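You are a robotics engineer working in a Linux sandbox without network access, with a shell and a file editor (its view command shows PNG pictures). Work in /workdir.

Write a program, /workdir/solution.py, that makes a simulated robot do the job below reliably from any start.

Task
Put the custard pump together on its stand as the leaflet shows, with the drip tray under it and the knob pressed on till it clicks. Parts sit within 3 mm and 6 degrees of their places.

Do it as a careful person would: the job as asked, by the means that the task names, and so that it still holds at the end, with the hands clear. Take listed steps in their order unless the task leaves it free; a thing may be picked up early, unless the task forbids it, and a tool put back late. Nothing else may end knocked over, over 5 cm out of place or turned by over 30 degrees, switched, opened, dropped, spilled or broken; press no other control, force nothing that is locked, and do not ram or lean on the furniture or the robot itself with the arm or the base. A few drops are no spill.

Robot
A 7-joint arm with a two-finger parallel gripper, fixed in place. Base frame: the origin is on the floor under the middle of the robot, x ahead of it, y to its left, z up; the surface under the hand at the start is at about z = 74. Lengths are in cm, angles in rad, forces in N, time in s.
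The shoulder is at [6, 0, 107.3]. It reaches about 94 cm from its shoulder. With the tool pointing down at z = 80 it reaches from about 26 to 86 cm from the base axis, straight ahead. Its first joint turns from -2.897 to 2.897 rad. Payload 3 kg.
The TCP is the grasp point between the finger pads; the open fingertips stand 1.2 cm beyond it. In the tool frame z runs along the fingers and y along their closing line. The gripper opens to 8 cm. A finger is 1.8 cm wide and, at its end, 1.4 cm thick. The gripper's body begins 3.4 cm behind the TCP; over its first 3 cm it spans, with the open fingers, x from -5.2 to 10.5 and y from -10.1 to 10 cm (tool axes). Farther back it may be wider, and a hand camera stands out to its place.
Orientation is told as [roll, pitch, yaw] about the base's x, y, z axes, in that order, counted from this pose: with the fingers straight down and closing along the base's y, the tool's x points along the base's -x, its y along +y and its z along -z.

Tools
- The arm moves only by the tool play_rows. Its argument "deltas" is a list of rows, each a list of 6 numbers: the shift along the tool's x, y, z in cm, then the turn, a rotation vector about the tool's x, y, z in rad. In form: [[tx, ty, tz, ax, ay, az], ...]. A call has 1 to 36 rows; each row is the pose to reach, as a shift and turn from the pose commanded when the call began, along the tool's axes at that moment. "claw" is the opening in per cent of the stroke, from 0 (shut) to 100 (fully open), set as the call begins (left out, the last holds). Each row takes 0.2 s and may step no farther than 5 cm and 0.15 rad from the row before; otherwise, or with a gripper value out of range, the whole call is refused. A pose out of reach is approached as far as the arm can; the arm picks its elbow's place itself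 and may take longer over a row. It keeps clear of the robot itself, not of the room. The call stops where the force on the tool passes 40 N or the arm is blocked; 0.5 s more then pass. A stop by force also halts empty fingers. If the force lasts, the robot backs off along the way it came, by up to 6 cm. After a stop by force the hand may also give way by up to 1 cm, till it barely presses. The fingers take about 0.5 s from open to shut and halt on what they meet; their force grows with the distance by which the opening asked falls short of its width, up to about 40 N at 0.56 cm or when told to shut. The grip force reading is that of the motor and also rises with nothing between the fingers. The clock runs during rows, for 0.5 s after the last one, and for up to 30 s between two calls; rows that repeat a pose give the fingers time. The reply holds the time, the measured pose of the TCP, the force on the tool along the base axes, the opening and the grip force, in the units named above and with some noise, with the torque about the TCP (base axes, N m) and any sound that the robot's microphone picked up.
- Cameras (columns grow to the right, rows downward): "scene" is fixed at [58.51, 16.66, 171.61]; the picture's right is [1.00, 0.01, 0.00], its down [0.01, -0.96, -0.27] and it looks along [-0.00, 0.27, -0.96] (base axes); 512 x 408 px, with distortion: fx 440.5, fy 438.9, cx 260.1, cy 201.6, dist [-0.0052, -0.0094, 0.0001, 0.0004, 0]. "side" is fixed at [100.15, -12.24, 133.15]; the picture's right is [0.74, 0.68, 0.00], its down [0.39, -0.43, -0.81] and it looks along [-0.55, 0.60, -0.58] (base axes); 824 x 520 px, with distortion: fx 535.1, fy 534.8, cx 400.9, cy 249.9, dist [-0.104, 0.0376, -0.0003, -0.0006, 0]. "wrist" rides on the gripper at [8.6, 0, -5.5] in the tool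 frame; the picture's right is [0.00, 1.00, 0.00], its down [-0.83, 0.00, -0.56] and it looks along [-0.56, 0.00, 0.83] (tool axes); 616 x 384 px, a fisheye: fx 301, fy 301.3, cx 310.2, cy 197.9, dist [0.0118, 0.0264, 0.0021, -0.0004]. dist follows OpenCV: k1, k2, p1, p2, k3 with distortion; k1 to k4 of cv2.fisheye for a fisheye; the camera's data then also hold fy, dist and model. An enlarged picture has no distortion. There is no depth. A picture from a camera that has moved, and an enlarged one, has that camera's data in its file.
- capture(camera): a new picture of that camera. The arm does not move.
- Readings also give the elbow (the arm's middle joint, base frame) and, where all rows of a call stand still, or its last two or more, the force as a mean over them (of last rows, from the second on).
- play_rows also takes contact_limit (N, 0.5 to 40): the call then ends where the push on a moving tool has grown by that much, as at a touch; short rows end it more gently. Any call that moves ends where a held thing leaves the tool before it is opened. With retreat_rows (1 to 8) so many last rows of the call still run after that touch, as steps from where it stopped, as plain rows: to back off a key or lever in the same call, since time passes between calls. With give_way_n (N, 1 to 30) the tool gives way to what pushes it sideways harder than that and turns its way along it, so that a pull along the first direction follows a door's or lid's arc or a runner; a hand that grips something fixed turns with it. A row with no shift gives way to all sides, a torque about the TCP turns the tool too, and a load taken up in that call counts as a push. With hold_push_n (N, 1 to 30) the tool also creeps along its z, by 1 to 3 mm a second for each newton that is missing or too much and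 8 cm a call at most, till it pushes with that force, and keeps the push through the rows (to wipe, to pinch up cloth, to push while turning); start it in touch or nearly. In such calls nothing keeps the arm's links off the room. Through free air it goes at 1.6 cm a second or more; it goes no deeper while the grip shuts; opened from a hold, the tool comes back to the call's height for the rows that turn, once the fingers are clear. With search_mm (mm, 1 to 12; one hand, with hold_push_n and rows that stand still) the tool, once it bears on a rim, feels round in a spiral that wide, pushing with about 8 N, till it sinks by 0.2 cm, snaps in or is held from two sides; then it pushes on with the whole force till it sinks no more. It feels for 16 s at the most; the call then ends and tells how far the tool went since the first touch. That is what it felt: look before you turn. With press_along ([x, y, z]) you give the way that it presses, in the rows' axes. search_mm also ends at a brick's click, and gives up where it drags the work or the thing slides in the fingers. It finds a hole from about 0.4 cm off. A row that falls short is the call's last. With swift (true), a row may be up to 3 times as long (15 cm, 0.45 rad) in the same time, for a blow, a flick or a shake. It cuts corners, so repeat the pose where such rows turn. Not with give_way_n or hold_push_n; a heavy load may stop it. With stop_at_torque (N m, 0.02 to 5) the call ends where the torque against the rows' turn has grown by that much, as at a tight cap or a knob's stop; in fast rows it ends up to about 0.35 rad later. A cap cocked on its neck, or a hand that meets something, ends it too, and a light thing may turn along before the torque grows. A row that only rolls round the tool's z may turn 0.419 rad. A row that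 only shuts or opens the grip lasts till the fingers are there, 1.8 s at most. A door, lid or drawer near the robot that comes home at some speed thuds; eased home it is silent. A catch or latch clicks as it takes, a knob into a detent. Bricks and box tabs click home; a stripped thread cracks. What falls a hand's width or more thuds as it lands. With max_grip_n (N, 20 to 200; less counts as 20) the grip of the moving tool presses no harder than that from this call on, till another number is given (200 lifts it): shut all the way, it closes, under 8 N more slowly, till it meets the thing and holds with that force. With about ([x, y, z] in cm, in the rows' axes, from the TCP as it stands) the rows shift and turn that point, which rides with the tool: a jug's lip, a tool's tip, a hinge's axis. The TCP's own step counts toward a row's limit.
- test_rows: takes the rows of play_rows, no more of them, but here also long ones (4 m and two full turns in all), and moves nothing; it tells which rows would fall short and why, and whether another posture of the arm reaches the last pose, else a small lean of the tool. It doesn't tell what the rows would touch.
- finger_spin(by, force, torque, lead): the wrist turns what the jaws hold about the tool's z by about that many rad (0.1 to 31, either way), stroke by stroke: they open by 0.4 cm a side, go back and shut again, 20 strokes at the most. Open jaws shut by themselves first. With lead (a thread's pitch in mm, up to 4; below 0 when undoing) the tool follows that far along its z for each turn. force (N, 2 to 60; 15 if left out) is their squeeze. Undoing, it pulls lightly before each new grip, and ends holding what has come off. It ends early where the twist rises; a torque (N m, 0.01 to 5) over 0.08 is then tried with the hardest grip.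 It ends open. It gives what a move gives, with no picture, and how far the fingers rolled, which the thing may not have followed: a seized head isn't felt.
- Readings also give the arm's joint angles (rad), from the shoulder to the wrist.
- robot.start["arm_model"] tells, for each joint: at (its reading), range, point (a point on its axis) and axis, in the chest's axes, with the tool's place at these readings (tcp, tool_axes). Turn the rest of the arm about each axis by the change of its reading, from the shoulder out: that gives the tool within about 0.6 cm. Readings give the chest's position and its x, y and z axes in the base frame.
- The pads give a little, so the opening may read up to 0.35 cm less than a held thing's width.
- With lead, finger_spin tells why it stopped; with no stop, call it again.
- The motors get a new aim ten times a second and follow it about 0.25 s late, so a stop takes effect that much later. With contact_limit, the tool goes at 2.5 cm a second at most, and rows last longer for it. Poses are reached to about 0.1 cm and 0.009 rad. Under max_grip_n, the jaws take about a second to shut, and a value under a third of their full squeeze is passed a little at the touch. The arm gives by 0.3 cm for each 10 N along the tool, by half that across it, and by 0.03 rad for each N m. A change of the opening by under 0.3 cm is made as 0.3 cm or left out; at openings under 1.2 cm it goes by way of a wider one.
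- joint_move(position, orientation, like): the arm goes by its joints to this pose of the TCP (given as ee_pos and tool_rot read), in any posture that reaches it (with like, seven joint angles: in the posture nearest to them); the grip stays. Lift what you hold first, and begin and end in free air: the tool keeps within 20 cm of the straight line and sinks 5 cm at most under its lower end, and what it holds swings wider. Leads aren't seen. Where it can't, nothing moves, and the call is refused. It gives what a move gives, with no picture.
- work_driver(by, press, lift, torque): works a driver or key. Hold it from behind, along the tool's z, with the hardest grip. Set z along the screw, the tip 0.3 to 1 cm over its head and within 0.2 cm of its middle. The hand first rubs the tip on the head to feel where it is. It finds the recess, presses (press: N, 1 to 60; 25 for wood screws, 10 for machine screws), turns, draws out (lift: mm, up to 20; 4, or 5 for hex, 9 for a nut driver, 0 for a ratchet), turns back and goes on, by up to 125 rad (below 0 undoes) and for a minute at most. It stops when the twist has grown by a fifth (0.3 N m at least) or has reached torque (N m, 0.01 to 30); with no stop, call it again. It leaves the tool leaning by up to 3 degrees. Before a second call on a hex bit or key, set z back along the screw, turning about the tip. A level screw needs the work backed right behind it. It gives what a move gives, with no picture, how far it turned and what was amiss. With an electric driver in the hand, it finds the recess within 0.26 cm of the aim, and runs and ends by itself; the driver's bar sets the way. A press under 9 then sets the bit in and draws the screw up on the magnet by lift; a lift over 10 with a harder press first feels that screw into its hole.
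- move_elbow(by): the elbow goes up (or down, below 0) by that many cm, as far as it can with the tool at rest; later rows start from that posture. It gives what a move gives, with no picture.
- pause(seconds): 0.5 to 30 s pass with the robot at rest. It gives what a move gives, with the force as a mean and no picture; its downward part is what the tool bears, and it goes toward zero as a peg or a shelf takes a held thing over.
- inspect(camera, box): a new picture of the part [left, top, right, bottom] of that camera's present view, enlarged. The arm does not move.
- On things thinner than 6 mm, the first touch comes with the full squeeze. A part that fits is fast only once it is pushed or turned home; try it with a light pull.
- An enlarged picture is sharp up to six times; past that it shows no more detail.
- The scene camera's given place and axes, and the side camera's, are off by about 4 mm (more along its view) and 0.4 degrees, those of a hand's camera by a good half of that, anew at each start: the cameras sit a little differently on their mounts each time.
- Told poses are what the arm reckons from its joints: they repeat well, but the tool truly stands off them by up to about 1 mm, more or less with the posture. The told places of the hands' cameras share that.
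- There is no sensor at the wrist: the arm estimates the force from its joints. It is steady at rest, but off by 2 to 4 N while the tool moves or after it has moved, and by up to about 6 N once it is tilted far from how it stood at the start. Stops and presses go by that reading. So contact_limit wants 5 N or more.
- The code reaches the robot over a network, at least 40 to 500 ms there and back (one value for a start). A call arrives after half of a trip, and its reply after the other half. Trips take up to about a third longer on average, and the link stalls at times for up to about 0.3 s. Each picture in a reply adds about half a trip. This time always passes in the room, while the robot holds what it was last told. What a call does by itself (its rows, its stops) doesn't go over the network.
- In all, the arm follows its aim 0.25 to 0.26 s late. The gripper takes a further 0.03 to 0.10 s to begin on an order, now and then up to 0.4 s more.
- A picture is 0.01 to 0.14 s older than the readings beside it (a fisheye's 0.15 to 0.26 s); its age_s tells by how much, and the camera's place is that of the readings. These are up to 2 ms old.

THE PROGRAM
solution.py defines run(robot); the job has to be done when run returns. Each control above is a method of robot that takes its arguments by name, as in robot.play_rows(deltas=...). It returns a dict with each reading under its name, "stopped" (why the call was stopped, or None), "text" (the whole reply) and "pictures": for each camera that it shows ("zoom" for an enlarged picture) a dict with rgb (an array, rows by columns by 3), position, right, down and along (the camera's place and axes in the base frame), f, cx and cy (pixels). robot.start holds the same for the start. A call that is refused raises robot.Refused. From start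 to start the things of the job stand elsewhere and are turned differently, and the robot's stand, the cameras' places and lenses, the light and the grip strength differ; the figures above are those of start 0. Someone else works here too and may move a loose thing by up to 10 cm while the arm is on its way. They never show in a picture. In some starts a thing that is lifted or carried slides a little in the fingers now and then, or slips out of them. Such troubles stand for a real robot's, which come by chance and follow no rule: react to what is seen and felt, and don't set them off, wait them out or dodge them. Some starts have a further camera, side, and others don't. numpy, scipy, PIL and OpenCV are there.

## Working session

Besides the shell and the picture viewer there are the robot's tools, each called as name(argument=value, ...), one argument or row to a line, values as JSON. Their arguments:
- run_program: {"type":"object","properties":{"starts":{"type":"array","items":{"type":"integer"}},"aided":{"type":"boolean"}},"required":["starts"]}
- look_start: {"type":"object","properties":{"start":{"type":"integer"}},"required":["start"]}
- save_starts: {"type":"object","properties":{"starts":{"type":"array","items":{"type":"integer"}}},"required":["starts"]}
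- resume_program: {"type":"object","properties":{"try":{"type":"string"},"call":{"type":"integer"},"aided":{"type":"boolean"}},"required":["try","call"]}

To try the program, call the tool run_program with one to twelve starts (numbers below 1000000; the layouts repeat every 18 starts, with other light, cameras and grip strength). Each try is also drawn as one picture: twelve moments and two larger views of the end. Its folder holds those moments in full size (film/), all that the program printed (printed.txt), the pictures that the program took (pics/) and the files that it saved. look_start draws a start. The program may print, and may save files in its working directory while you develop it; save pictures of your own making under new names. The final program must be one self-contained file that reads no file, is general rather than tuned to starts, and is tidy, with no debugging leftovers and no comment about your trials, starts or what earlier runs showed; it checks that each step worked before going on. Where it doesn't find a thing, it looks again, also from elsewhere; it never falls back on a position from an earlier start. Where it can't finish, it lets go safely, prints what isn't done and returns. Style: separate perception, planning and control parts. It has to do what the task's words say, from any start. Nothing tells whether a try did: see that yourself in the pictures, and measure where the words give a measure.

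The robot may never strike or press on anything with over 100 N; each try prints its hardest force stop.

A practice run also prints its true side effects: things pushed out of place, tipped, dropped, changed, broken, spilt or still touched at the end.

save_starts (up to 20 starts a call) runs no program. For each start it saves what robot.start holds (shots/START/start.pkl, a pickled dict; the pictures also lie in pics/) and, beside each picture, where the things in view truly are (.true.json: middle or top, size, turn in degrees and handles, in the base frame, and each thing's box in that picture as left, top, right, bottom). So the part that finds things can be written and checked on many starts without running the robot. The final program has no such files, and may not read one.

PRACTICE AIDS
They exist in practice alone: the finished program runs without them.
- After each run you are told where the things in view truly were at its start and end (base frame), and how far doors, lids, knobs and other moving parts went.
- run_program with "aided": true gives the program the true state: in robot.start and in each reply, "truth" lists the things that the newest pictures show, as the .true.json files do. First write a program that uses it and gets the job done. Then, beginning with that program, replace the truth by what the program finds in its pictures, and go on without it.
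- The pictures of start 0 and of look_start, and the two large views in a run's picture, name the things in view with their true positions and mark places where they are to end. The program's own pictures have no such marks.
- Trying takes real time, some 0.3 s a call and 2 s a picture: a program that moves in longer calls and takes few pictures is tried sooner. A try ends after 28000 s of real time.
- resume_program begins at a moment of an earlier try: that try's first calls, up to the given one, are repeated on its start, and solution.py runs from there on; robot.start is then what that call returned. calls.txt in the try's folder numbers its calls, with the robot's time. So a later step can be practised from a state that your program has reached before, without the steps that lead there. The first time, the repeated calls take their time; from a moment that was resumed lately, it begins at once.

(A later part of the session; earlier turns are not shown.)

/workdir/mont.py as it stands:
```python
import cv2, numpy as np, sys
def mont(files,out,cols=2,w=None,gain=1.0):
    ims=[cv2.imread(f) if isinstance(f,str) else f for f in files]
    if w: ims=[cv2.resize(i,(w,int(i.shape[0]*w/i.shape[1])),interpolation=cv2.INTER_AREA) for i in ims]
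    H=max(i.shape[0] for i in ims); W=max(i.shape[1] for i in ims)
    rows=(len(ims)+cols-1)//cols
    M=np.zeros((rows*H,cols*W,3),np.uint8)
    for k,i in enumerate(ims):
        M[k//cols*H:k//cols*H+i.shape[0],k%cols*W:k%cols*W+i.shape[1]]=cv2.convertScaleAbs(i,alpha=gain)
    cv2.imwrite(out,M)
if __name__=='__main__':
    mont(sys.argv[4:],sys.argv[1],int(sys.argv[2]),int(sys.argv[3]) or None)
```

```bash
cd /workdir && cat src/k_plan.py
```

```text
# ======================================================================================
# Planning: clearances, routes, grasps and ways into the seats
# ======================================================================================

AMPLE = 2.5
HOVER = 4.0
SHORT = 0.25
LOOK_HEIGHT = 7.0
AWKWARD = 18.0
STEEPEST = 1.3
TILTS = np.radians([0, 10, -10, 18, -18, 26, -26, 34, -34, 42, -42, 48, -48])
TRAY_WAYS = [[(0, -7.6, HOVER), (0, -7.6, 0.03), (0, 0.08, 0.03)]] + [
    [(x, y, height + HOVER), (x, y, height), (0, -0.7, height), (0, -0.7, 0.03), (0, 0.08, 0.03)]
    for x, y, height in ((0, -7.2, 1.6), (0, -7.2, 3.0), (7, -0.7, 1.2), (-7, -0.7, 1.2),
                         (7, -0.7, 3.0), (-7, -0.7, 3.0))]


@dataclass
class Choice:
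    """Tool poses to pass through and how awkward they are; for a grasp, also the load that it gives."""

    cost: float
    tools: np.ndarray = None
    load: Load = None


def planned(choice, message):
    """The tool poses of a choice; a trouble if there was no way."""
    if choice.tools is None:
        raise Trouble(message, weight=2)
    return choice.tools


def gaps(balls, solids, level):
    """For the table and each solid, and for each pose, the least gap that the balls leave."""
    centres, radii = balls[..., :3], balls[..., 3]
    least = [(centres[..., 2] - radii).min(axis=1) - level]
    for shape, place in solids:
        middle, half = bounds(shape)
        local = carry(inverse(place), centres)
        near = np.all(np.abs(local - middle) < half + (radii + AMPLE)[..., None], axis=-1)
        room = np.full(radii.shape, AMPLE)
        room[near] = shape.distance(local[near]) - radii[near]
        least.append(room.min(axis=1))
    return np.minimum(least, AMPLE)


def robot_gaps(table, tools, opening, load=None):
    hand = hand_balls(round(opening, 1))
    balls = [placed(hand if load is None else np.vstack([hand, load.balls()]), tools),
             Posture(tools).balls() + [0, 0, 0, 1.0]]
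    return gaps(np.concatenate(balls, axis=1), table.obstacles(), table.level)


def strain(tools):
    """How hard each pose is on the arm; infinite where it cannot be taken."""
    posture = Posture(tools)
    roll, bend, twist = posture.joints[:, 4:].T
    tilt = np.arccos(np.clip(-tools[:, 2, 2], -1, 1))
    excess = np.array([(2.5 - posture.spare) / 2.2, (posture.spare - 43) / 4, (np.abs(roll) - 0.95) / 0.3,
                       (-0.3 - bend) / 0.2, (np.abs(twist - TWIST_MIDDLE) - TWIST_SPAN) / 0.2 + 1,
                       (tilt - 0.8) / (STEEPEST - 0.8)]).clip(0)
    cost = 2 * roll ** 2 + 0.1 * twist ** 2 + 7 * np.sum(excess ** 2, axis=0)
    return np.where(excess.max(axis=0) < 1, cost, np.inf)


def easiest(table, options, opening, load=None):
    """The least awkward of several options, each a series of tool poses; the last poses are checked first."""
    options = np.array(options)
    costs = strain(options.reshape(-1, 4, 4)).reshape(options.shape[:2]).max(axis=1)
    room = np.full((len(table.obstacles()) + 1, len(options)), AMPLE)
    for step in reversed(range(options.shape[1])):
        possible = np.isfinite(costs)
        if not possible.any():
            return Choice(np.inf)
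        room[:, possible] = np.minimum(room[:, possible], robot_gaps(table, options[possible, step], opening, load))
        costs[room.min(axis=0) < 0] = np.inf
    costs += np.sum(np.maximum(1.8 - room, 0) ** 2, axis=0)
    return Choice(costs.min(), options[costs.argmin()] if np.isfinite(costs.min()) else None)


def within_reach(tools, spare=0.8):
    """The poses, drawn toward the robot as far as needed."""
    tools = np.array(tools)
    for _ in range(4):
        lacking = np.maximum(spare - Posture(tools).spare, 0)[:, None]
        tools[:, :3, 3] -= lacking * unit((tools[:, :3, 3] - SHOULDER) * [1, 1, 0])
    return tools


def to_polar(tool):
    """Azimuth, radius, height, two angles of lean and the wrist's twist."""
    offset = tool[:3, 3] - SHOULDER
    local = turn(-heading(offset) * UP) @ tool[:3, :3]
    swing = turn_onto(-UP, local[:, 2])
    twist, joint = -heading(-(swing.T @ local)[:, 0]), Posture(tool[None]).joints[0, 6]
    return np.r_[heading(offset), np.hypot(*offset[:2]), tool[2, 3], turn_vector(swing)[:2],
                 joint + wrap(twist - joint)]


def from_polar(values):
    azimuth, radius, height, lean_x, lean_y, twist = values
    spin = turn(azimuth * UP)
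    return pose(SHOULDER * [1, 1, 0] + spin @ [radius, 0, height],
                spin @ turn([lean_x, lean_y, 0]) @ tool_rotation(-twist))


def route(table, start, goal, opening, load=None):
    """Three legs of tool poses from start to goal: up as far as needed, round the robot's axis, and down."""
    first, last = to_polar(start), to_polar(goal)
    spare = min(0.8, *Posture(np.array([start, goal])).spare)
    best = Choice(np.inf)
    detours = sorted((rise + pull, rise, pull) for rise in np.arange(0, 33, 2.5) for pull in (0, 8, 18))
    for detour, rise, pull in detours:
        if 0.4 * detour >= best.cost:
            break
        high = [np.r_[end[0], max(end[1] - pull, min(end[1], 38)), max(first[2], last[2]) + rise, end[3:]]
                for end in (first, last)]
        knots = np.array([first, *high, last])
        counts = np.int32(np.linalg.norm(np.diff(knots, axis=0) * [70, 1, 1, 14, 14, 14], axis=1) / 1.8) + 1
        tools = within_reach([start] + [from_polar(near + share * (far - near))
                                        for near, far, count in zip(knots, knots[1:], counts)
                                        for share in np.arange(1, count + 1) / count], spare)
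        room = robot_gaps(table, tools, opening, load)
        cost = 0.4 * detour + np.sum((AMPLE - room[1:]) ** 2)
        if np.all(room >= np.minimum(room[:, :1], 0) - 0.05) and cost < best.cost:
            best = Choice(cost, np.split(tools[1:], np.cumsum(counts)[:2]))
    if best.tools is None:
        raise Trouble("there is no clear route for the arm")
    return best.tools


def parking_poses(table, eye):
    """High poses beside the work from which the arm hides little of it from an eye, best first."""
    centre = table.centre()
    points = np.array([centre + (x, y, 0) for x in range(-36, 37, 6) for y in range(-36, 37, 6)
                       if np.hypot(x, y) < 37 and 40 < np.linalg.norm((centre + (x, y, 0) - SHOULDER)[:2]) < 88])
    azimuths = np.clip(heading(centre - SHOULDER) + np.array([-1.0, -0.7, -0.35, 0, 0.35, 0.7, 1.0]), -1.7, 1.7)
    tools = np.array([from_polar([azimuth, radius, table.level + 32, 0, 0, 0])
                      for azimuth in azimuths for radius in (32, 42)])
    balls, rays = Posture(tools).balls(), unit(points - eye)
    offsets = balls[:, :, None, :3] - eye
    hides = np.linalg.norm(offsets - dot(offsets, rays) * rays, axis=-1) < balls[:, :, 3:] + 6
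    costs = hides.any(axis=1).mean(axis=1) + 0.001 * np.linalg.norm(tools[:, :3, 3] - centre, axis=1)
    first = tools[costs.argmin()]
    return first, tools[np.argmin(costs + (np.linalg.norm(tools[:, :3, 3] - first[:3, 3], axis=1) < 25))]


def lookouts(table):
    """Poses from which the hand camera looks down on the table, part by part."""
    azimuth = heading(table.centre() - SHOULDER)
    return [from_polar([azimuth + aside, 48, table.level + 32, 0, 0, 0]) for aside in (0, 0.4, -0.4)]


def calibration_poses(table, kind):
    """Poses that show a thing to the hand camera from all round and in several parts of its picture."""
    over = table.places[kind][:3, 3] + (LOOK_HEIGHT + 4) * UP
    azimuth = heading(over - SHOULDER)
    views = ((1.2, 0, 0), (0, 0, 0), (0, 0, 10), (0, 0, -10), (0, -0.45, 0), (-1.6, 0, 0), (-3.1, 0, 0))
    return [easiest(table, [[pose(over + lift * UP, tool_rotation(azimuth - twist, tilt)) @ pose((0, aside, 0))]
                            for lift in (0, 3, 6, 10)], STROKE) for twist, tilt, aside in views]


def viewing_poses(table, kind, point, opening, lens_at):
    """Two poses from which the hand camera sees, from different sides, a part that may rest at a point; best first."""
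    over = point + max(2 * bounds(kind.shape)[1][2] + 5, 11) * UP
    points = np.array([carry(place, [1.5, 0, 1]) for place in spun(pose(point), 8)])
    solids, choices = Built(*table.solids()), []
    for yaw in heading(point - SHOULDER) + np.arange(-1.6, 3.3, 0.4):
        tools = within_reach([pose(over + lift * UP, tool_rotation(yaw)) for lift in (0, 4, 8, 13)])
        choice = easiest(table, tools[:, None], opening)
        if np.isfinite(choice.cost):
            lens = lens_at(choice.tools[0])
            unseen = hidden(points, lens.eye, solids, 25.0) | ~lens.shows(lens.project(points), 30)
            choices.append((choice.cost + 30 * unseen.mean(), unit(lens.eye - point), choice.tools[0]))
    pairs = [(first[0] + second[0] + 25 * first[1] @ second[1], first[2], second[2])
             for first, second in itertools.combinations(sorted(choices, key=lambda choice: choice[0]), 2)]
    return min(pairs, key=lambda pair: pair[0])[1:] if pairs else ()


def tip_reach(tilt):
    """How far below the pads' pivot the fingers end when the tool is tilted."""
    return (FINGERTIP - PAD_PIVOT) * np.cos(tilt) + FINGER_HALF_WIDTH * abs(np.sin(tilt))


def grip_of(hold, tilt, flip):
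    """The tool's pose in an upright part's axes. The fingers reach no deeper for a tilt."""
    rotation = tool_rotation(np.pi / 2 * hold.crosswise + flip, tilt)
    return pose(hold.point + (tip_reach(tilt) - FINGERTIP) * UP, rotation) @ pose(-PAD_PIVOT * UP)


def alike(kind, place):
    """The poses in which a part would fill the same room."""
    return [place] if kind is TRAY else spun(place, 24)


def along(tool, offsets, spacing=2.0):
    """The tool shifted through a series of offsets, with poses in between."""
    offsets = np.array(offsets, float)
    points = [offsets[0]] + [near + share * (far - near) for near, far in zip(offsets, offsets[1:])
                             for share in np.linspace(0, 1, int(np.linalg.norm(far - near) / spacing) + 2)[1:]]
    return np.array([shifted(tool, point) for point in points])


def way_in(table, load):
    """How to bring a held part into its seat: the tool's poses from the hover to the release."""
    kind, seat = load.kind, table.seat(load.kind)
    if load.hold.squeeze_to or (kind is TRAY and load.hold.point != TRAY.hold.point):
        return Choice(np.inf)
    if kind is not TRAY:
        offsets = np.outer([kind.seat.travel + HOVER, kind.seat.drop], UP)
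        return easiest(table, [along(goal @ inverse(load.place), offsets, 2.5) for goal in alike(kind, seat)],
                       load.hold.opening)
    tool, best = seat @ inverse(load.place), Choice(np.inf)
    for rank, way in enumerate(TRAY_WAYS):
        offsets = np.array(way) @ seat[:3, :3].T
        tools = along(tool, offsets)
        cost = (5 * (rank > 0) + rank / 2 + easiest(table, [tools], load.hold.opening).cost
                + easiest(table.without(STAND), [tools], 0.0, load).cost)
        if cost < best.cost:
            best = Choice(cost, np.array([shifted(tool, offset) for offset in offsets]))
    return best


def way_out(table, load, tool, on_pump):
    """How to take a part that has just been gripped clear of what it rests on."""
    if not on_pump or load.kind is not TRAY:
        return within_reach([shifted(tool, (3.5 + on_pump * load.kind.seat.travel) * UP)], 0.3)
    seat = table.seat(TRAY)
    out = carry(inverse(seat), (tool @ load.place)[:3, 3])[1] - TRAY_WAYS[0][0][1]
    return along(tool, [1.5 * UP, 1.5 * UP - out * seat[:3, 1]])


def way_onto(table, kind, opening):
    """How to bring the fingertips down on top of a part in its seat."""
    top = carry(table.seat(kind), kind.shape.height * UP)
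    for tilt in TILTS:
        tips = pose((0.05 + FINGER_HALF_WIDTH * abs(np.sin(tilt))) * UP, tool_rotation(0, tilt)) @ pose(-FINGERTIP * UP)
        options = [along(spot @ tips, np.outer([kind.seat.travel + HOVER, 0], UP)) for spot in spun(pose(top), 24)]
        choice = easiest(table.without(kind).without(table.base_of(kind)), options, opening)
        if choice.cost < AWKWARD:
            return choice
    return Choice(np.inf)


def sighting_pose(table, load, opening, hover, lens_at, points):
    """A pose near the hover from which the hand camera sees the points past the held part."""
    back = -unit(hover[:3, 0] * [1, 1, 0])
    best = Choice(np.inf, hover)
    shifts = [away * back + aside * np.cross(UP, back) + lift * UP for away, aside, lift in
              itertools.product((0, 2, 4, 6, 8, 11, 15), (0, 5, -5, 10, -10, 15, -15), (0, 2.5, 5, 9, 13))]
    for shift in sorted(shifts, key=np.linalg.norm):
        tool, cost = shifted(hover, shift), 0.3 * np.linalg.norm(shift)
        if cost >= best.cost:
            break
        lens = lens_at(tool)
        screens = Built((load.kind.shape, tool @ load.place), *finger_screens(opening, tool))
        cost += 30 * np.mean(hidden(points, lens.eye, screens, 25.0) | ~lens.shows(lens.project(points), 8))
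        cost += 20 * max(0.65 - unit(lens.eye - points.mean(axis=0))[2], 0)
        if cost < best.cost and np.isfinite(easiest(table, [[tool]], opening, load).cost):
            best = Choice(cost, tool)
    return best.tools


def way_down(table, load, spot):
    """How to put a held part on the table at a spot; the last bit of the way is left to be felt.

    A lid on its edge falls toward the fingers, so they come and go along their length.
    """
    if abs(np.pi - lean(load.place) - lean(spot)) > STEEPEST:
        return Choice(np.inf)
    tools = [goal @ inverse(squared(load.place, np.array([0, 1, 0])) if lean(spot) > 0.1 else load.place)
             for goal in alike(load.kind, spot)]
    on_edge = load.kind is LID and not is_upright(spot)
    options = [along(tool, [-LOOK_HEIGHT * tool[:3, 2] if on_edge else HOVER * UP, SHORT * UP])
               for tool in tools if tool[2, 2] < 0 and abs(tool[2, 1]) < 0.6]
    return easiest(table, options, load.hold.opening) if options else Choice(np.inf)


def approach(tool, backward):
    return along(tool, np.outer([LOOK_HEIGHT, 0], backward), 2.5)


def usual_grips(kind, place):
    """For each way to take a part from its top: the price, the load, and the options from the look at it down."""
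    standing = is_upright(place)
    for hold, tilt in itertools.product((kind.hold, *kind.other_holds), TILTS):
        if hold.snug and tilt:
            continue
        price = (14 * tilt ** 2 + 3 * abs(tilt) if standing else 3 * tilt ** 2 + 3) + 4 * (hold is not kind.hold)
        for flip in (0, np.pi) if any(hold.point[:2]) else (0,):
            grip = grip_of(hold, tilt, flip)
            tools = [spot @ grip for spot in alike(kind, place)]
            yield (price, Load(kind, hold, inverse(grip)),
                   [approach(tool, UP if standing else -tool[:3, 2]) for tool in tools])


def fallen_grips(kind, place, level):
    """The same for a part that lies or stands on its head; the fingers close along the table."""
    ways = itertools.product(TILTS, kind.rest.holds, ends(kind, place), (0, np.pi), (1.0, 0.6))
    for tilt, hold, end, side, depth in ways:
        yaw = heading(end[:, 2])
        point = carry(squared(end, turn(yaw * UP)[:, 1]), hold.point)
        bite = min(depth + 0.2 * abs(np.sin(tilt)), point[2] - level - 0.22)
        if bite < 0.27 or (depth < 1 and bite < depth):
            continue
        rotation = tool_rotation(yaw + side + np.pi / 2 * hold.crosswise, tilt)
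        tool = pose(point + (tip_reach(tilt) - bite) * UP, rotation) @ pose(-PAD_PIVOT * UP)
        load = Load(kind, hold, inverse(tool) @ end)
        tools = [spot @ inverse(load.place) for spot in spun(end, 12 if lean(end) > np.pi - 0.2 else 1)]
        yield (3 * tilt ** 2 + 6 * max(1 - bite, 0) + 2 * hold.crosswise, load,
               [approach(tool, -tool[:3, 2]) for tool in tools])


def grips(table, kind):
    place = table.places[kind]
    yield from usual_grips(kind, place)
    if not is_upright(place):
        yield from fallen_grips(kind, place, table.level)


def way_to_grip(table, load, options):
    """The easiest of the options; where room is short, with the fingers opened less."""
    for price, hold in ((0, load.hold), (2, load.hold.tight())):
        if (choice := easiest(table, options, hold.opening)).tools is not None:
            return Choice(price + choice.cost, choice.tools, replace(load, hold=hold))
    return Choice(np.inf)


def possible_loads(table, kind):
    """The ways of holding a loose part that the hand can get to."""
    return filter(None, (way_to_grip(table, load, options).load for _, load, options in grips(table, kind)))


def grasp(table, kind, onward):
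    """The best grasp of a loose part; `onward` prices what follows with that load."""
    best, rest = Choice(np.inf), table.without(kind)
    for price, load, options in grips(table, kind):
        if price < best.cost and price + (taking := way_to_grip(table, load, options)).cost < best.cost:
            cost = price + taking.cost + onward(rest, taking.load).cost
            if cost < best.cost:
                best = replace(taking, cost=cost)
    return best


def free_points(table, kind, radius):
    """Points among the things on the table with a radius free round them, nearest and roomiest first."""
    solids = table.without(kind).solids()
    low, high = table.ground.min(axis=0), table.ground.max(axis=0)
    points = np.array([(x, y, table.level)
                       for x in np.arange(low[0], high[0], 2.0) for y in np.arange(low[1], high[1], 2.0)
                       if cv2.pointPolygonTest(table.ground, (float(x), float(y)), True) > 0.4 * radius + 0.5])
    room = np.min([shape.distance(carry(inverse(place), points + 0.7 * UP)) for shape, place in solids], axis=0)
    reach = np.linalg.norm((points - SHOULDER)[:, :2], axis=1)
    cost = (0.1 * np.linalg.norm(points - table.places[kind][:3, 3], axis=1) + np.maximum(radius + 7 - room, 0)
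            + 0.5 * np.maximum(np.abs(reach - 60) - 12, 0))
    chosen = []
    for index in np.argsort(cost):
        if room[index] > radius + 1.5 and all(np.linalg.norm(points[index] - point) > 4.2 for point in chosen):
            chosen.append(points[index])
    return chosen[:16]


def standing_spots(table, kind):
    middle, half = bounds(kind.shape)
    yaws = heading(table.seat(kind)[:, 0]) + np.array([0, 0.9, -0.9] if kind is TRAY else [0])
    return [upright(*point, yaw) @ pose(-middle * [1, 1, 0])
            for point in free_points(table, kind, 0.8 * np.linalg.norm(half[:2])) for yaw in yaws]


def leaning_spots(table, kind, leans):
    """Free places for a part with its axis at one of these leans, in degrees."""
    places = [(point, resting(kind, point, np.radians(angle), yaw))
              for point in free_points(table, kind, 0.6 * bounds(kind.shape)[1].max() + 0.5)
              for angle in leans for yaw in np.arange(12) * np.pi / 6]
    spots = [shifted(place, (point - middle_of(kind.shape, place)) * [1, 1, 0]) for point, place in places]
    solids = Built(*table.solids([kind]))
    return [spot for spot in spots if solids.distance(carry(spot, skeleton(kind.shape))).min() > 1.2]


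def lying_spots(table, kind):
    return leaning_spots(table, kind, [angle for angle in kind.rest.leans if 0 < angle < 120][:1])


def first_spot(table, kind, loads, spots, limit=AWKWARD):
    """The first of the spots on which the part can be put down with one of the loads, or None."""
    rest = table.without(kind)
    return next((spot for spot in spots if any(way_down(rest, load, spot).cost < limit for load in loads)), None)


def way_to_rest(table, load, tool):
    """How to put a held part back, or down where there is room: standing or lying if it can be, else as it hangs."""
    kind, held = load.kind, table.with_place(load.kind, tool @ load.place)
    spots = [*load.vacated, *standing_spots(held, kind), *lying_spots(held, kind)]
    if (spot := first_spot(held, kind, [load], spots, np.inf)) is not None:
        return way_down(table, load, spot)
    reach = max(load.balls()[:, 2].max(), FINGERTIP) + SHORT
    return easiest(table, [along(pose(point, tool_rotation(yaw)), np.outer([reach + HOVER, reach], UP))
                           for point in free_points(held, kind, 1.0) for yaw in np.arange(12) * np.pi / 6],
                   load.hold.opening, load)


def fitting_cost(table, kind):
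    return grasp(table.at_step(kind), kind, way_in).cost


def graspable(table, kind):
    return any(possible_loads(table, kind))


def hinders(table, other, kind, limit):
    """Whether a part would be easier to fit, or could be taken at all, without another."""
    cleared = table.without(other)
    return fitting_cost(cleared, kind) < limit or graspable(cleared, kind) > graspable(table, kind)


def set_aside(table, moved, for_kind, limit=AWKWARD):
    """A spot on which one part stands so that it and another (or the same) are easy to take, or None."""
    loads = list(possible_loads(table, moved))

    def serves(spot):
        afters = (table.with_place(moved, spot @ upright(miss, miss, 0, 0.1 * miss)) for miss in (0.35, -0.35))
        return first_spot(table, moved, loads, [spot]) is not None and all(
            fitting_cost(after, moved) < limit and (moved is for_kind or graspable(after, for_kind))
            for after in afters)

    return next(filter(serves, standing_spots(table, moved)), None)


def lay_better(table, kind):
    """A spot for a fallen part that cannot be stood up in one go, or None.

    It is let go where it rights itself, or toppled if it is on its head, or laid so that it can be fitted from there.
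    """
    loads = list(possible_loads(table, kind))
    if not loads:
        return None
    spot = first_spot(table, kind, loads, leaning_spots(table, kind, [kind.rest.rights])) if kind.rest.rights else None
    if spot is None and lean(table.places[kind]) > 2.2:
        return first_spot(table, kind, loads, leaning_spots(table, kind, (95, 115)))
    if spot is not None or fitting_cost(table, kind) < AWKWARD + 6 or not (spots := lying_spots(table, kind)):
        return spot
    then = table.at_step(kind).without(kind)
    endings = sorted(((price + way_in(then, load).cost, load)
                      for price, load, _ in fallen_grips(kind, spots[0], table.level)),
                     key=lambda ending: ending[0])[:10]

    def fits_from(spot):
        takes = ((price, load, spot @ inverse(load.place)) for price, load in endings if price < AWKWARD)
        return any(price + easiest(then.with_place(kind, spot), [approach(tool, -tool[:3, 2])], load.hold.opening).cost
                   < AWKWARD + 3 for price, load, tool in takes)

    return first_spot(table, kind, loads, filter(fits_from, spots))


def preparation(table, kind, limit):
    """The part and spot of a move that should come first if fitting this part is more awkward than a limit, or None."""
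    for later in table.loose():
        then = table.at_step(later)
        for other in then.loose()[1:]:
            then = then.without(other)
        if later is not kind and not graspable(then, later) and (spot := set_aside(table, later, later)) is not None:
            return later, spot
    if not is_upright(table.places[kind]):
        if (spot := set_aside(table, kind, kind, limit)) is not None or (spot := lay_better(table, kind)) is not None:
            return kind, spot
    cost = fitting_cost(table, kind)
    if cost < limit + 6 * (not is_upright(table.places[kind])):
        return None
    sites = [table.places[kind][:3, 3], table.seat(kind)[:3, 3]]
    parts = sorted(table.loose(), key=lambda other: np.linalg.norm(sites - table.places[other][:3, 3], axis=1).min())
    for bearable in (limit, min(cost - 4, 2 * limit)):
        for moved in parts:
            if bearable >= limit and (moved is kind or hinders(table, moved, kind, bearable)):
                if (spot := set_aside(table, moved, kind, bearable)) is not None:
                    return moved, spot
    return None
```

```bash
cd /workdir && sed -n 95,192p src/h_eyes.py; cat exp_resume86.py; cat mkexp.sh; cd runs/062_start100/pics && python3 ../../../mont.py /tmp/m.png 3 420 112_wrist.png 132_zoom.png 134_zoom.png 138_zoom.png 140_zoom.png 154_zoom.png
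```

```text
def same_place(kind, first, second):
    distance, angle = gap(first, second)
    return distance < 0.9 and lean(second) < 0.2 and (kind is not TRAY or angle < 0.1)


def clear_score(kind):
    """The score of a fit that leaves no doubt; the spring's thin turns never score as well as solid edges."""
    return 0.19 if kind is SPRING else 0.3


def measure_resting(view, kind, place, span):
    """Fits a thing that rests as it did at a place, but may have been shifted along the table."""
    spinning = kind is SPRING and is_upright(place)
    turning = 0.4 if spinning else 0.1 * (kind.look.turns > 1 or not is_upright(place))
    return locate(view, kind.shape, spun(place, 8 if spinning else 1), span, np.array([1, 1, 0.03, 0, 0, turning]))


def is_gone(view, kind, place):
    """Whether a view shows a thing's place well, and no such thing there."""
    middle = carry(inverse(view.camera), middle_of(kind.shape, place))
    return (np.linalg.norm(middle) < 30 and unit(middle)[2] > 0.6
            and Tracing(view, kind.shape, place).share > (0.2 if kind is STAND else 0.5)
            and measure_resting(view, kind, place, 1.0).score < 0.5 * clear_score(kind))


def attitudes(kind, point, step):
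    """Places of a part at a point, with its axis pointing every way; more finely for the ways it rests by itself."""
    leans = [(angle, step) for angle in np.arange(step, (0.53 if kind.rest.reversible else 0.97) * np.pi, step)]
    leans += [(np.radians(own), step / 2) for own in kind.rest.leans]
    places = [resting(kind, point, angle, yaw) for angle, apart in leans
              for yaw in np.linspace(0, 2 * np.pi, int(2 * np.pi * np.sin(angle) / apart) + 1, endpoint=False)]
    return [spot for place in places if lean(place) < 0.6 for spot in spun(place, 36)] if kind is TRAY else places


def plausible(views, kind, shape, place, level):
    """A fit scored by the edges that show; less where it is hidden, lies within other things or is not held up."""
    tracings = [Tracing(view, shape, place) for view in views]
    shares = np.array([tracing.share for tracing in tracings])
    scores = np.array([tracing.agreement(place, place[None], 1.5)[0] for tracing in tracings])
    points = carry(place, skeleton(shape))
    room = np.min([points[:, 2] - level] + [view.screens.distance(points) for view in views if view.screens], axis=0)
    feet = np.float32(points[room < 0.45, :2])
    weight = carry(place, kind.rest.anchor * UP)[:2].tolist()
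    overhang = -cv2.pointPolygonTest(cv2.convexHull(feet), weight, True) if len(feet) else np.inf
    return Match(place, scores @ shares / np.maximum(shares, 0.6).sum() - 0.2 * max(-room.min() - 0.35, 0)
                 - 0.08 * ramp(overhang, 0.5, 1.5))


def measure_fallen(views, kind, point, level):
    """Fits a part that may stand, lie or lean in any way near a point."""
    rough = kind.shape.sleeve() if kind is SPRING else kind.shape
    reach = np.linalg.norm(skeleton(rough) - kind.rest.anchor * UP, axis=1).max()
    pitch = 0.3 if reach < 4 else 0.5
    for view in views:
        view.heed = Overview(view, point, reach + 4).colours[kind.rest.colour.replace("white", "steel")]
    guesses = attitudes(kind, point, np.clip(2.2 * pitch / reach, 0.15, 0.3))
    found, step = scan(views, rough, guesses, np.eye(3)[:2], 3.0, keep=24, lifts=(0, 0.7, 1.4, 2.1), pitch=pitch)
    slack = np.array([0.5, 0.5, 0.4, 0.2, 0.2, 0.2])
    for keep in (5, 1):
        places = [polish(views, rough, match.place, slack, pose(middle_of(rough, match.place)), 2 + 1.5 * step).place
                  for match in found]
        found = ranked(plausible(views, kind, rough, place, level) for place in places)[:keep]
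    place = min(ends(kind, found[0].place), key=lean)
    if lean(place) < 0.07 and place[2, 3] < level + 0.25:
        place = upright(*middle_of(rough, place)[:2], level, heading(place[:, 0])) @ pose(-bounds(rough)[0] * [1, 1, 0])
    if kind is SPRING:
        return best_of(polish(views, kind.shape, start, np.array([0.1, 0.1, 0.15, 0.02, 0.02, 0.4]), start)
                       for start in spun(place, 8))
    return Match(place, found[0].score)


def measure_held(view, load, tool):
    """Fits a part in the hand, which may have slid along the pads or swung between them."""
    shape = load.shape()
    if load.seen is None:
        return polish([view], shape, tool @ load.place, np.array([0.1, 0.1, 0.1, 0.01, 0.012, 0.004]), tool, 12.0)
    start, sagging = tool @ load.seen.place, load.kind is HOPPER
    sideways = 0.0 if load.hold.snug else 0.1
    near = polish([view], shape, start, np.array([sideways, 0.01, 0.1, 0.01 * sagging, 0.012, 0]), tool, 12.0)
    if near.score > 0.85 * max(load.seen.score, clear_score(load.kind)):
        return near
    pads = tool @ pose(PAD_PIVOT * UP)
    swung = [nudged(start, pads, np.array([0, 0, 0, sag, swing, 0])) for sag in ((0, -0.06, 0.06) if sagging else (0,))
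             for swing in (0, -0.07, 0.07, -0.15, 0.15, -0.3, 0.3, -0.5, 0.5)]
    slid, _ = scan([view], shape, [shifted(place, -0.8 * UP) for place in swung], tool[:3, [0, 2]].T, 1.2, keep=5)
    slack = np.array([0.08, 0.02 + 0.1 * sagging, 0.08, 0.05 * sagging, 0.05, 0.03 * sagging])
    fits = [polish([view], shape, place, slack, pads, 10.0) for place in swung[:5] + [match.place for match in slid]]
    shown = Tracing(view, shape, start).share + 1e-6

    def merit(fit):
        slide, swing = gap(pads, fit.place @ inverse(start) @ pads)
        in_view = min(1.25 * Tracing(view, shape, fit.place).share / shown, 1)
        return fit.score * in_view - 0.1 * min(slide, 0.6) - 0.25 * swing

    far = max(fits, key=merit)
    return far if merit(far) > near.score + 0.04 else near


def _run(robot):
    job = Job(robot); table = job.table; scout = job.scout
    scout.find_stand()
    for k in STEPS[:4]:
        table.places[k] = table.seat(k); table.fitted.append(k)
    table.places[SPRING] = table.seat(SPRING)
    scout.survey(); scout.calibrate()
    scout.find_stand = lambda: None
    job.handled = SPRING
    try: job.assemble()
    except (Impasse, *job.troubles) as reason: print(f"Stopping: {reason}.")
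    job.withdraw(); print('The pump', [k.name for k in table.fitted])
#!/bin/bash
cd /workdir; cat src/*.py truthpose.py debug_tail.py > solution.py; cat >> solution.py <<F

$(cat $1)
F
python3 -c "import ast;ast.parse(open('solution.py').read())"
```

View /tmp/m.png

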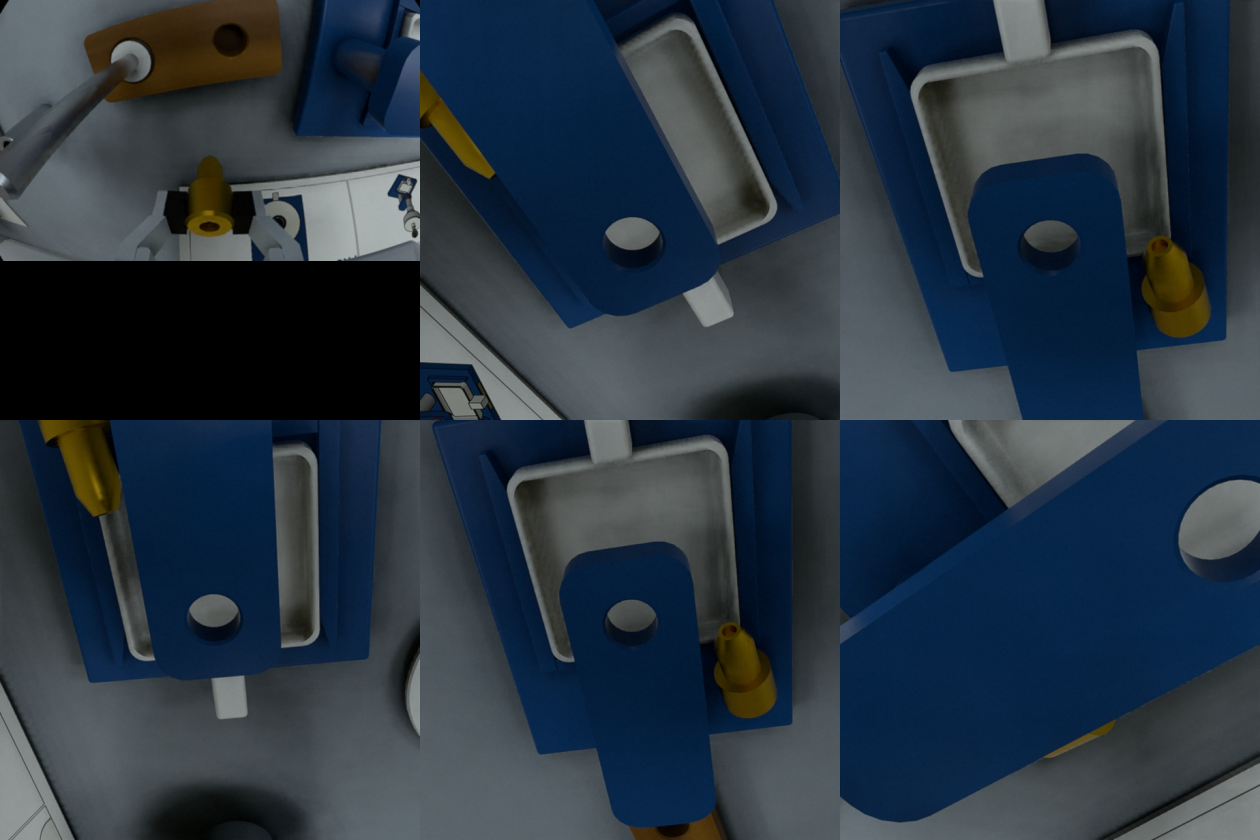

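```bash
cd /workdir && cat debug_tail.py | head -120; cat src/c_robot.py
```

```text
# ---------------- development only ----------------
import pickle, time, traceback, sys, os
np.set_printoptions(precision=2, suppress=True, linewidth=200)
_LOG = open('log.txt', 'w'); _print = print
def print(*a, **k):
    _print(*a, file=_LOG, flush=True)
    if a and isinstance(a[0], str) and a[0].startswith(('Stopping', 'Not done', 'The pump')): _print(*a)
TRUTH = {}
DATA = []
class Spy:
    def __init__(self, robot):
        self._r = robot; self.start = robot.start; self.Refused = robot.Refused; self.n = 0; self._t(robot.start)
        if 'scene' not in self.start['pictures'] or 'wrist' not in self.start['pictures']:
            self.start = dict(robot.pause(seconds=0.5)); self.start['pictures'] = {}
            for c in ('scene', 'side', 'wrist'):
                try: r = robot.capture(camera=c); self.start['pictures'][c] = r['pictures'][c]; self._t(r)
                except robot.Refused: pass
    def _t(self, reply):
        for t in reply.get('truth') or []: TRUTH[t['name']] = t
    def __getattr__(self, name):
        def call(**kw):
            try: reply = getattr(self._r, name)(**kw)
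            except self.Refused as e:
                print('  REFUSED', name, str(e)[:200]); raise
            self.n += 1; self._t(reply)
            if name in ('capture', 'inspect'):
                print('  #%d %s %s' % (self.n, name, kw['camera']))
            else:
                k = {a: (np.round(b, 2).tolist()) for a, b in kw.items() if a not in ('deltas', 'like', 'orientation', 'position')}
                extra = [l for l in reply['text'].split('\n') if l.split(':')[0] not in ('clock','ee_pos','tool_rot','wrist_force','wrist_torque','gripper_width','grasp_force','joint angles','elbow','chest position','chest axes','mean force','stops so far',"joints allow a turn about the tool's z of")]
                print('  #%d %s[%d] %s t%.0f %s F%s w%.2f/%.0f q3=%.2f %s' % (self.n, name[:5], len(kw.get('deltas', [])), k or '', reply['clock'], reply['ee_pos'], reply['wrist_force'], reply['gripper_width'], reply['grasp_force'], reply['joint angles'][2], ' | '.join(extra).replace("the force on the tool changed by as much as was asked; the commanded pose now lies on the row's line, as far along as the tool got", 'CONTACT')))
            return reply
        return call
def off(kind, place):
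    t = TRUTH.get(NAME.get(kind.name))
    if t is None or place is None: return '' if place is None else 'at %s tilt %.1f' % (place[:3, 3], np.degrees(lean(place)))
    c = carry(place, [0, -1.6 * (kind is TRAY), {TRAY: 0.9, STAND: 3.8, HOLDER: 1.15}.get(kind) or kind.shape.height / 2])
    return 'err %s tilt %.1f/%s' % (c - t['centre'], np.degrees(lean(place)), t['tilt']) + (' yaw %.1f' % np.degrees(wrap(heading(place[:, 0]) - np.radians(t['yaw']))) if kind.look.turns > 8 else '')
def overlay(tag, view, shape, place):
    im = view.rgb[:, :, ::-1].copy()
    for u in Tracing(view, shape, place).pixels(place)[::2]:
        cv2.circle(im, tuple(np.int32(np.round(u * 16))), 14, (255, 0, 255), -1, cv2.LINE_AA, 4)
    cv2.putText(im, tag, (5, 22), 0, .7, (0, 255, 0), 2); return im
def shot(tag, view, shape, place):
    cv2.imwrite('fit_%s.jpg' % tag.split(' ')[0], overlay(tag, view, shape, place))
def vrec(view):
    names = {x.shape: x.name for x in (STAND, HOLDER, TARTLET) + STEPS}; names[LEAFLET] = 'leaflet'; names[UNDER_TARTLET] = 'under'
    scr = [(names.get(s) or (s.x, s.y, s.z), p) for s, p in view.screens.members] if view.screens else None
    return dict(n=view.n, mount=inverse(view.told) @ view.camera, screens=scr)
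def rec(fn, views, kind, **k):
    DATA.append(dict(fn=fn, views=[vrec(v) for v in views], kind=kind.name, truth=TRUTH.get(NAME.get(kind.name)), **k))
    pickle.dump(DATA, open('fits.pkl', 'wb'))
_vinit = View.__init__
def _vinit2(self, *a, **k):
    _vinit(self, *a, **k); self.n = SPY.n
View.__init__ = _vinit2
def wrap_fn(name, after):
    f = globals()[name]
    def g(*a, **k):
        global T0
        T0 = time.process_time(); r = f(*a, **k); after(r, *a, **k); return r
    globals()[name] = g
def wrap_m(cls, name):
    f = getattr(cls, name)
    def g(self, *a, **k):
        print('%s %s' % (name.upper(), ' '.join(x.name for x in a if isinstance(x, Kind))), '(after #%d)' % SPY.n)
        return f(self, *a, **k)
    setattr(cls, name, g)
NEIGH = [False]
_gone = is_gone
def is_gone(view, kind, place):
    NEIGH[0] = True
    try: return _gone(view, kind, place)
    finally: NEIGH[0] = False
def _ms(m, view, kind, place, span):
    if NEIGH[0]:
        rec('neigh', [view], kind, place=place, span=span, out=m.place, score=m.score)
        print('     neigh #%d %s %.2f share %.2f scale %.0f moved %.2f cpu %.1f' % (SPY.n, kind.name.split()[-1], m.score, Tracing(view, kind.shape, place).share, view.scale(middle_of(kind.shape, place)), gap(m.place, place)[0], time.process_time() - T0))
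        if m.score < 0.5 * clear_score(kind): shot('%03d_neigh_%s %.2f' % (SPY.n, kind.name.split()[-1], m.score), view, kind.shape, m.place)
        return
    rec('resting', [view], kind, place=place, span=span, out=m.place, score=m.score)
    print('   resting %s %.2f moved %s %s' % (kind.name, m.score, (m.place - place)[:3, 3], off(kind, m.place)))
    shot('%03d_%s %.2f' % (SPY.n, kind.name.split()[-1], m.score), view, kind.shape, m.place)
def _mf(m, views, kind, point, level):
    dt = time.process_time() - T0
    rec('fallen', views, kind, point=point, level=level, out=m.place, score=m.score)
    print('   fallen %s %.2f lead %s %s cpu %.0f' % (kind.name, m.score, point.round(1), off(kind, m.place), dt))
    for v in views: shot('%03d_fallen_%s %.2f' % (v.n, kind.name.split()[-1], m.score), v, kind.shape, m.place)
def _mh(m, view, load, tool):
    e = load.seen.score if load.seen else 0; ref = load.seen.place if load.seen else load.place
    rec('held', [view], load.kind, place=load.place, ref=ref, e=e, tool=tool, out=m.place, score=m.score)
    d = inverse(tool) @ m.place
    print('   held %s %.2f/%.2f slid %s turn %s %s' % (load.kind.name, m.score, e, (d - ref)[:3, 3], np.degrees(turn_vector(d @ inverse(ref))), off(load.kind, m.place)), 'nom', off(load.kind, tool @ load.place).split('tilt')[0])
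    shot('%03d_held_%s %.2f' % (SPY.n, load.kind.name.split()[-1], m.score), view, load.shape(), m.place)
def _mse(m, view, kind, seat):
    rec('seated', [view], kind, place=seat, out=m.place, score=m.score)
    print('   seated %s %.2f off seat %s %s' % (kind.name, m.score, (inverse(seat) @ m.place)[:3, 3], off(kind, m.place)))
    shot('%03d_seat_%s %.2f' % (SPY.n, kind.name.split()[-1], m.score), view, kind.shape, m.place)
def _mr(m, view, place):
    rec('rod', [view], PLUNGER, place=place, out=m.place, score=m.score)
    print('   rod %.2f %s' % (m.score, off(PLUNGER, m.place)))
    shot('%03d_rod %.2f' % (SPY.n, m.score), view, PLUNGER.shape, m.place)
wrap_fn('measure_seated', _mse); wrap_fn('measure_resting', _ms); wrap_fn('measure_held', _mh); wrap_fn('measure_fallen', _mf); wrap_fn('measure_rod', _mr)
wrap_fn('colour_shares', lambda r, v, c, *a: print('   shares', c, r))
wrap_fn('calibrate', lambda r, *a: print('   mount', r[0][:3, 3], np.degrees(turn_vector(r[0])), 'place', r[1][:3, 3], 'wobble %.3f' % r[2]))
wrap_fn('preparation', lambda r, *a: print('   preparation', r and (r[0].name, r[1][:3, 3].round(1), round(np.degrees(lean(r[1])))), 'cpu %.1f' % (time.process_time() - T0)))
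for _n in ('pick', 'put_aside', 'fit', 'free_hand', 'tamp', 'withdraw'): wrap_m(Job, _n)
wrap_m(Scout, 'calibrate'); wrap_m(Scout, 'examine')
_settle = Job.settle
def _settle2(self, kind):
    r = _settle(self, kind); t = TRUTH.get(NAME[kind.name])
    print('   HOME', r, kind.name, *((t['centre'], t['foot_top_z'], t['tilt']) if t else ()))
    return r
Job.settle = _settle2
_ofind = Overview.find
def _ofind2(self, kind, *a, **k):
    r = _ofind(self, kind, *a, **k)
    t = TRUTH.get(NAME.get(kind.name))


# ======================================================================================
# The robot's body
# ======================================================================================

SHOULDER = np.array([6.0, 0.0, 107.3])
UPPER_ARM, FOREARM, WRIST_OFFSET, TOOL_LENGTH = 32.66, 39.28, 8.8, 20.7
UPPER_KINK, FORE_KINK = 0.255, 0.212
TWIST_MIDDLE, TWIST_SPAN = -0.785, 2.78
FINGERTIP, PAD_PIVOT, FINGER_HALF_WIDTH, STROKE = 1.2, 0.7, 0.9, 8.0


def twist_within_range(angle):
    return wrap(angle - TWIST_MIDDLE) + TWIST_MIDDLE


class Posture:
    """Where the arm's joints are, with the elbow up, for an array of tool poses."""

    def __init__(self, tools):
        self.axis = tools[:, :3, 2]
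        self.neck = tools[:, :3, 3] - TOOL_LENGTH * self.axis
        self.forearm = outward = unit((self.neck - SHOULDER) * [1, 1, 0])
        for _ in range(8):
            square = np.cross(UP, outward)
            hinge = np.cross(self.axis, self.forearm)
            hinge = hinge * np.sign(dot(hinge, -square)) - 0.03 * square
            self.hinge = unit(hinge - dot(hinge, self.axis) * self.axis)
            ahead = np.cross(self.hinge, self.axis)
            self.wrist = self.neck - WRIST_OFFSET * ahead
            outward = unit((self.wrist - SHOULDER) * [1, 1, 0])
            span = np.linalg.norm(self.wrist - SHOULDER, axis=1, keepdims=True)
            pitch = np.arcsin((self.wrist - SHOULDER)[:, 2:] / span)
            rise, dip = (np.arccos(np.clip((near ** 2 + span ** 2 - far ** 2) / (2 * near * span), -1, 1))
                         for near, far in ((UPPER_ARM, FOREARM), (FOREARM, UPPER_ARM)))
            self.elbow = SHOULDER + UPPER_ARM * (np.cos(pitch + rise) * outward + np.sin(pitch + rise) * UP)
            self.forearm = np.cos(pitch - dip - FORE_KINK) * outward + np.sin(pitch - dip - FORE_KINK) * UP
        self.spare = UPPER_ARM + FOREARM - span[:, 0]
        self.joints = np.hstack([
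            np.arctan2(outward[:, 1:2], outward[:, :1]), np.pi / 2 - pitch - rise - UPPER_KINK, 0 * span,
            rise + dip + UPPER_KINK + FORE_KINK,
            np.arctan2(dot(np.cross(-square, self.hinge), self.forearm), dot(-square, self.hinge)),
            np.arctan2(dot(self.forearm, ahead), dot(self.forearm, self.axis)),
            twist_within_range(np.arctan2(dot(np.cross(-ahead, tools[:, :3, 0]), self.axis),
                                          dot(-ahead, tools[:, :3, 0])))])

    def balls(self):
        """Centres and radii of balls that cover the arm from the shoulder to the hand."""
        left, back, square = -self.hinge, -self.forearm, unit(np.cross(UP, self.wrist - SHOULDER))
        spots = [(self.wrist + aside * left, 5.3) for aside in (-3.3, 0, 4, 7.8)]
        spots += [(self.neck + along * self.axis, 5.0) for along in (-3.4, 0, 3, 6)]
        spots += [((self.neck + self.wrist) / 2, 5.3)]
        spots += [(self.wrist + along * back + aside * left, radius) for along, aside, radius in
                  ((4, 8.5, 4.5), (8, 8, 4.5), (12, 7, 4.5), (16, 5, 5),
                   (20, 2, 6), (24, 0, 6.2), (29, 0, 6.5), (34, 0, 7))]
        spots += [(self.elbow + aside * square, 6.0) for aside in (-5.5, 0, 5.5)]
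        spots += [(SHOULDER + share * (self.elbow - SHOULDER), 8.5) for share in np.linspace(0, 0.8, 5)]
        return np.stack([np.c_[centres, np.full(len(centres), radius)] for centres, radius in spots], axis=1)


def packed(x, y, z, radius, spacing):
    """Balls of one radius that fill a box, as rows of centre and radius."""
    axes = [np.linspace(low + radius, high - radius, int(np.ceil((high - low - 2 * radius) / spacing)) + 1)
            for low, high in (x, y, z)]
    return np.array([(*centre, radius) for centre in itertools.product(*axes)])


def finger_boxes(opening):
    boxes = (((-0.9, 0.9), (0.0, 1.4), (-0.8, 1.2)),
             ((-1.05, 1.05), (0.8, 2.2), (-2.0, -0.8)),
             ((-1.05, 1.05), (1.6, 2.8), (-3.4, -2.0)))
    return [(x, sorted(side * (opening / 2 + beyond) for beyond in y), z) for x, y, z in boxes for side in (-1, 1)]


def finger_screens(opening, tool):
    """The fingers as things that hide what is behind them, a little enlarged."""
    return [(Slab(*((low - 0.1, high + 0.1) for low, high in box)), tool) for box in finger_boxes(opening)]


@cache
def hand_balls(opening):
    """Balls that cover the hand, in the tool's axes, grown by the gap that each must keep."""
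    fingers = np.vstack([packed(*box, 0.1, 0.75) for box in finger_boxes(opening)])
    body = np.vstack([packed((-2.1, 2.1), (-10.3, 10.3), (-5.4, -3.4), 1.0, 1.2),
                      packed((-3.2, 3.2), (-10.3, 10.3), (-10.5, -4.8), 1.6, 1.7),
                      packed((-5.2, -2.5), (-1.7, 1.7), (-8.5, -4.5), 0.7, 1.2),
                      packed((7.4, 10.9), (-1.5, 1.5), (-8.0, -4.3), 0.9, 1.2),
                      packed((3.0, 9.0), (-1.2, 1.2), (-11.0, -6.5), 1.2, 1.5)])
    return np.vstack([fingers + [0, 0, 0, 0.1], body + [0, 0, 0, 0.5]])


def placed(balls, tools):
    """Balls that ride with the tool, for each of the tool poses."""
    centres = balls[:, :3] @ tools[:, :3, :3].transpose(0, 2, 1) + tools[:, None, :3, 3]
    return np.concatenate([centres, np.broadcast_to(balls[:, 3:], centres.shape[:2] + (1,))], axis=2)


def tool_rotation(yaw, tilt=0.0):
    """The tool pointing down, turned by yaw; a positive tilt lowers the side that bears the camera."""
    return turn(UP * yaw) @ turn([0, -tilt, 0]) @ DOWNWARD
```

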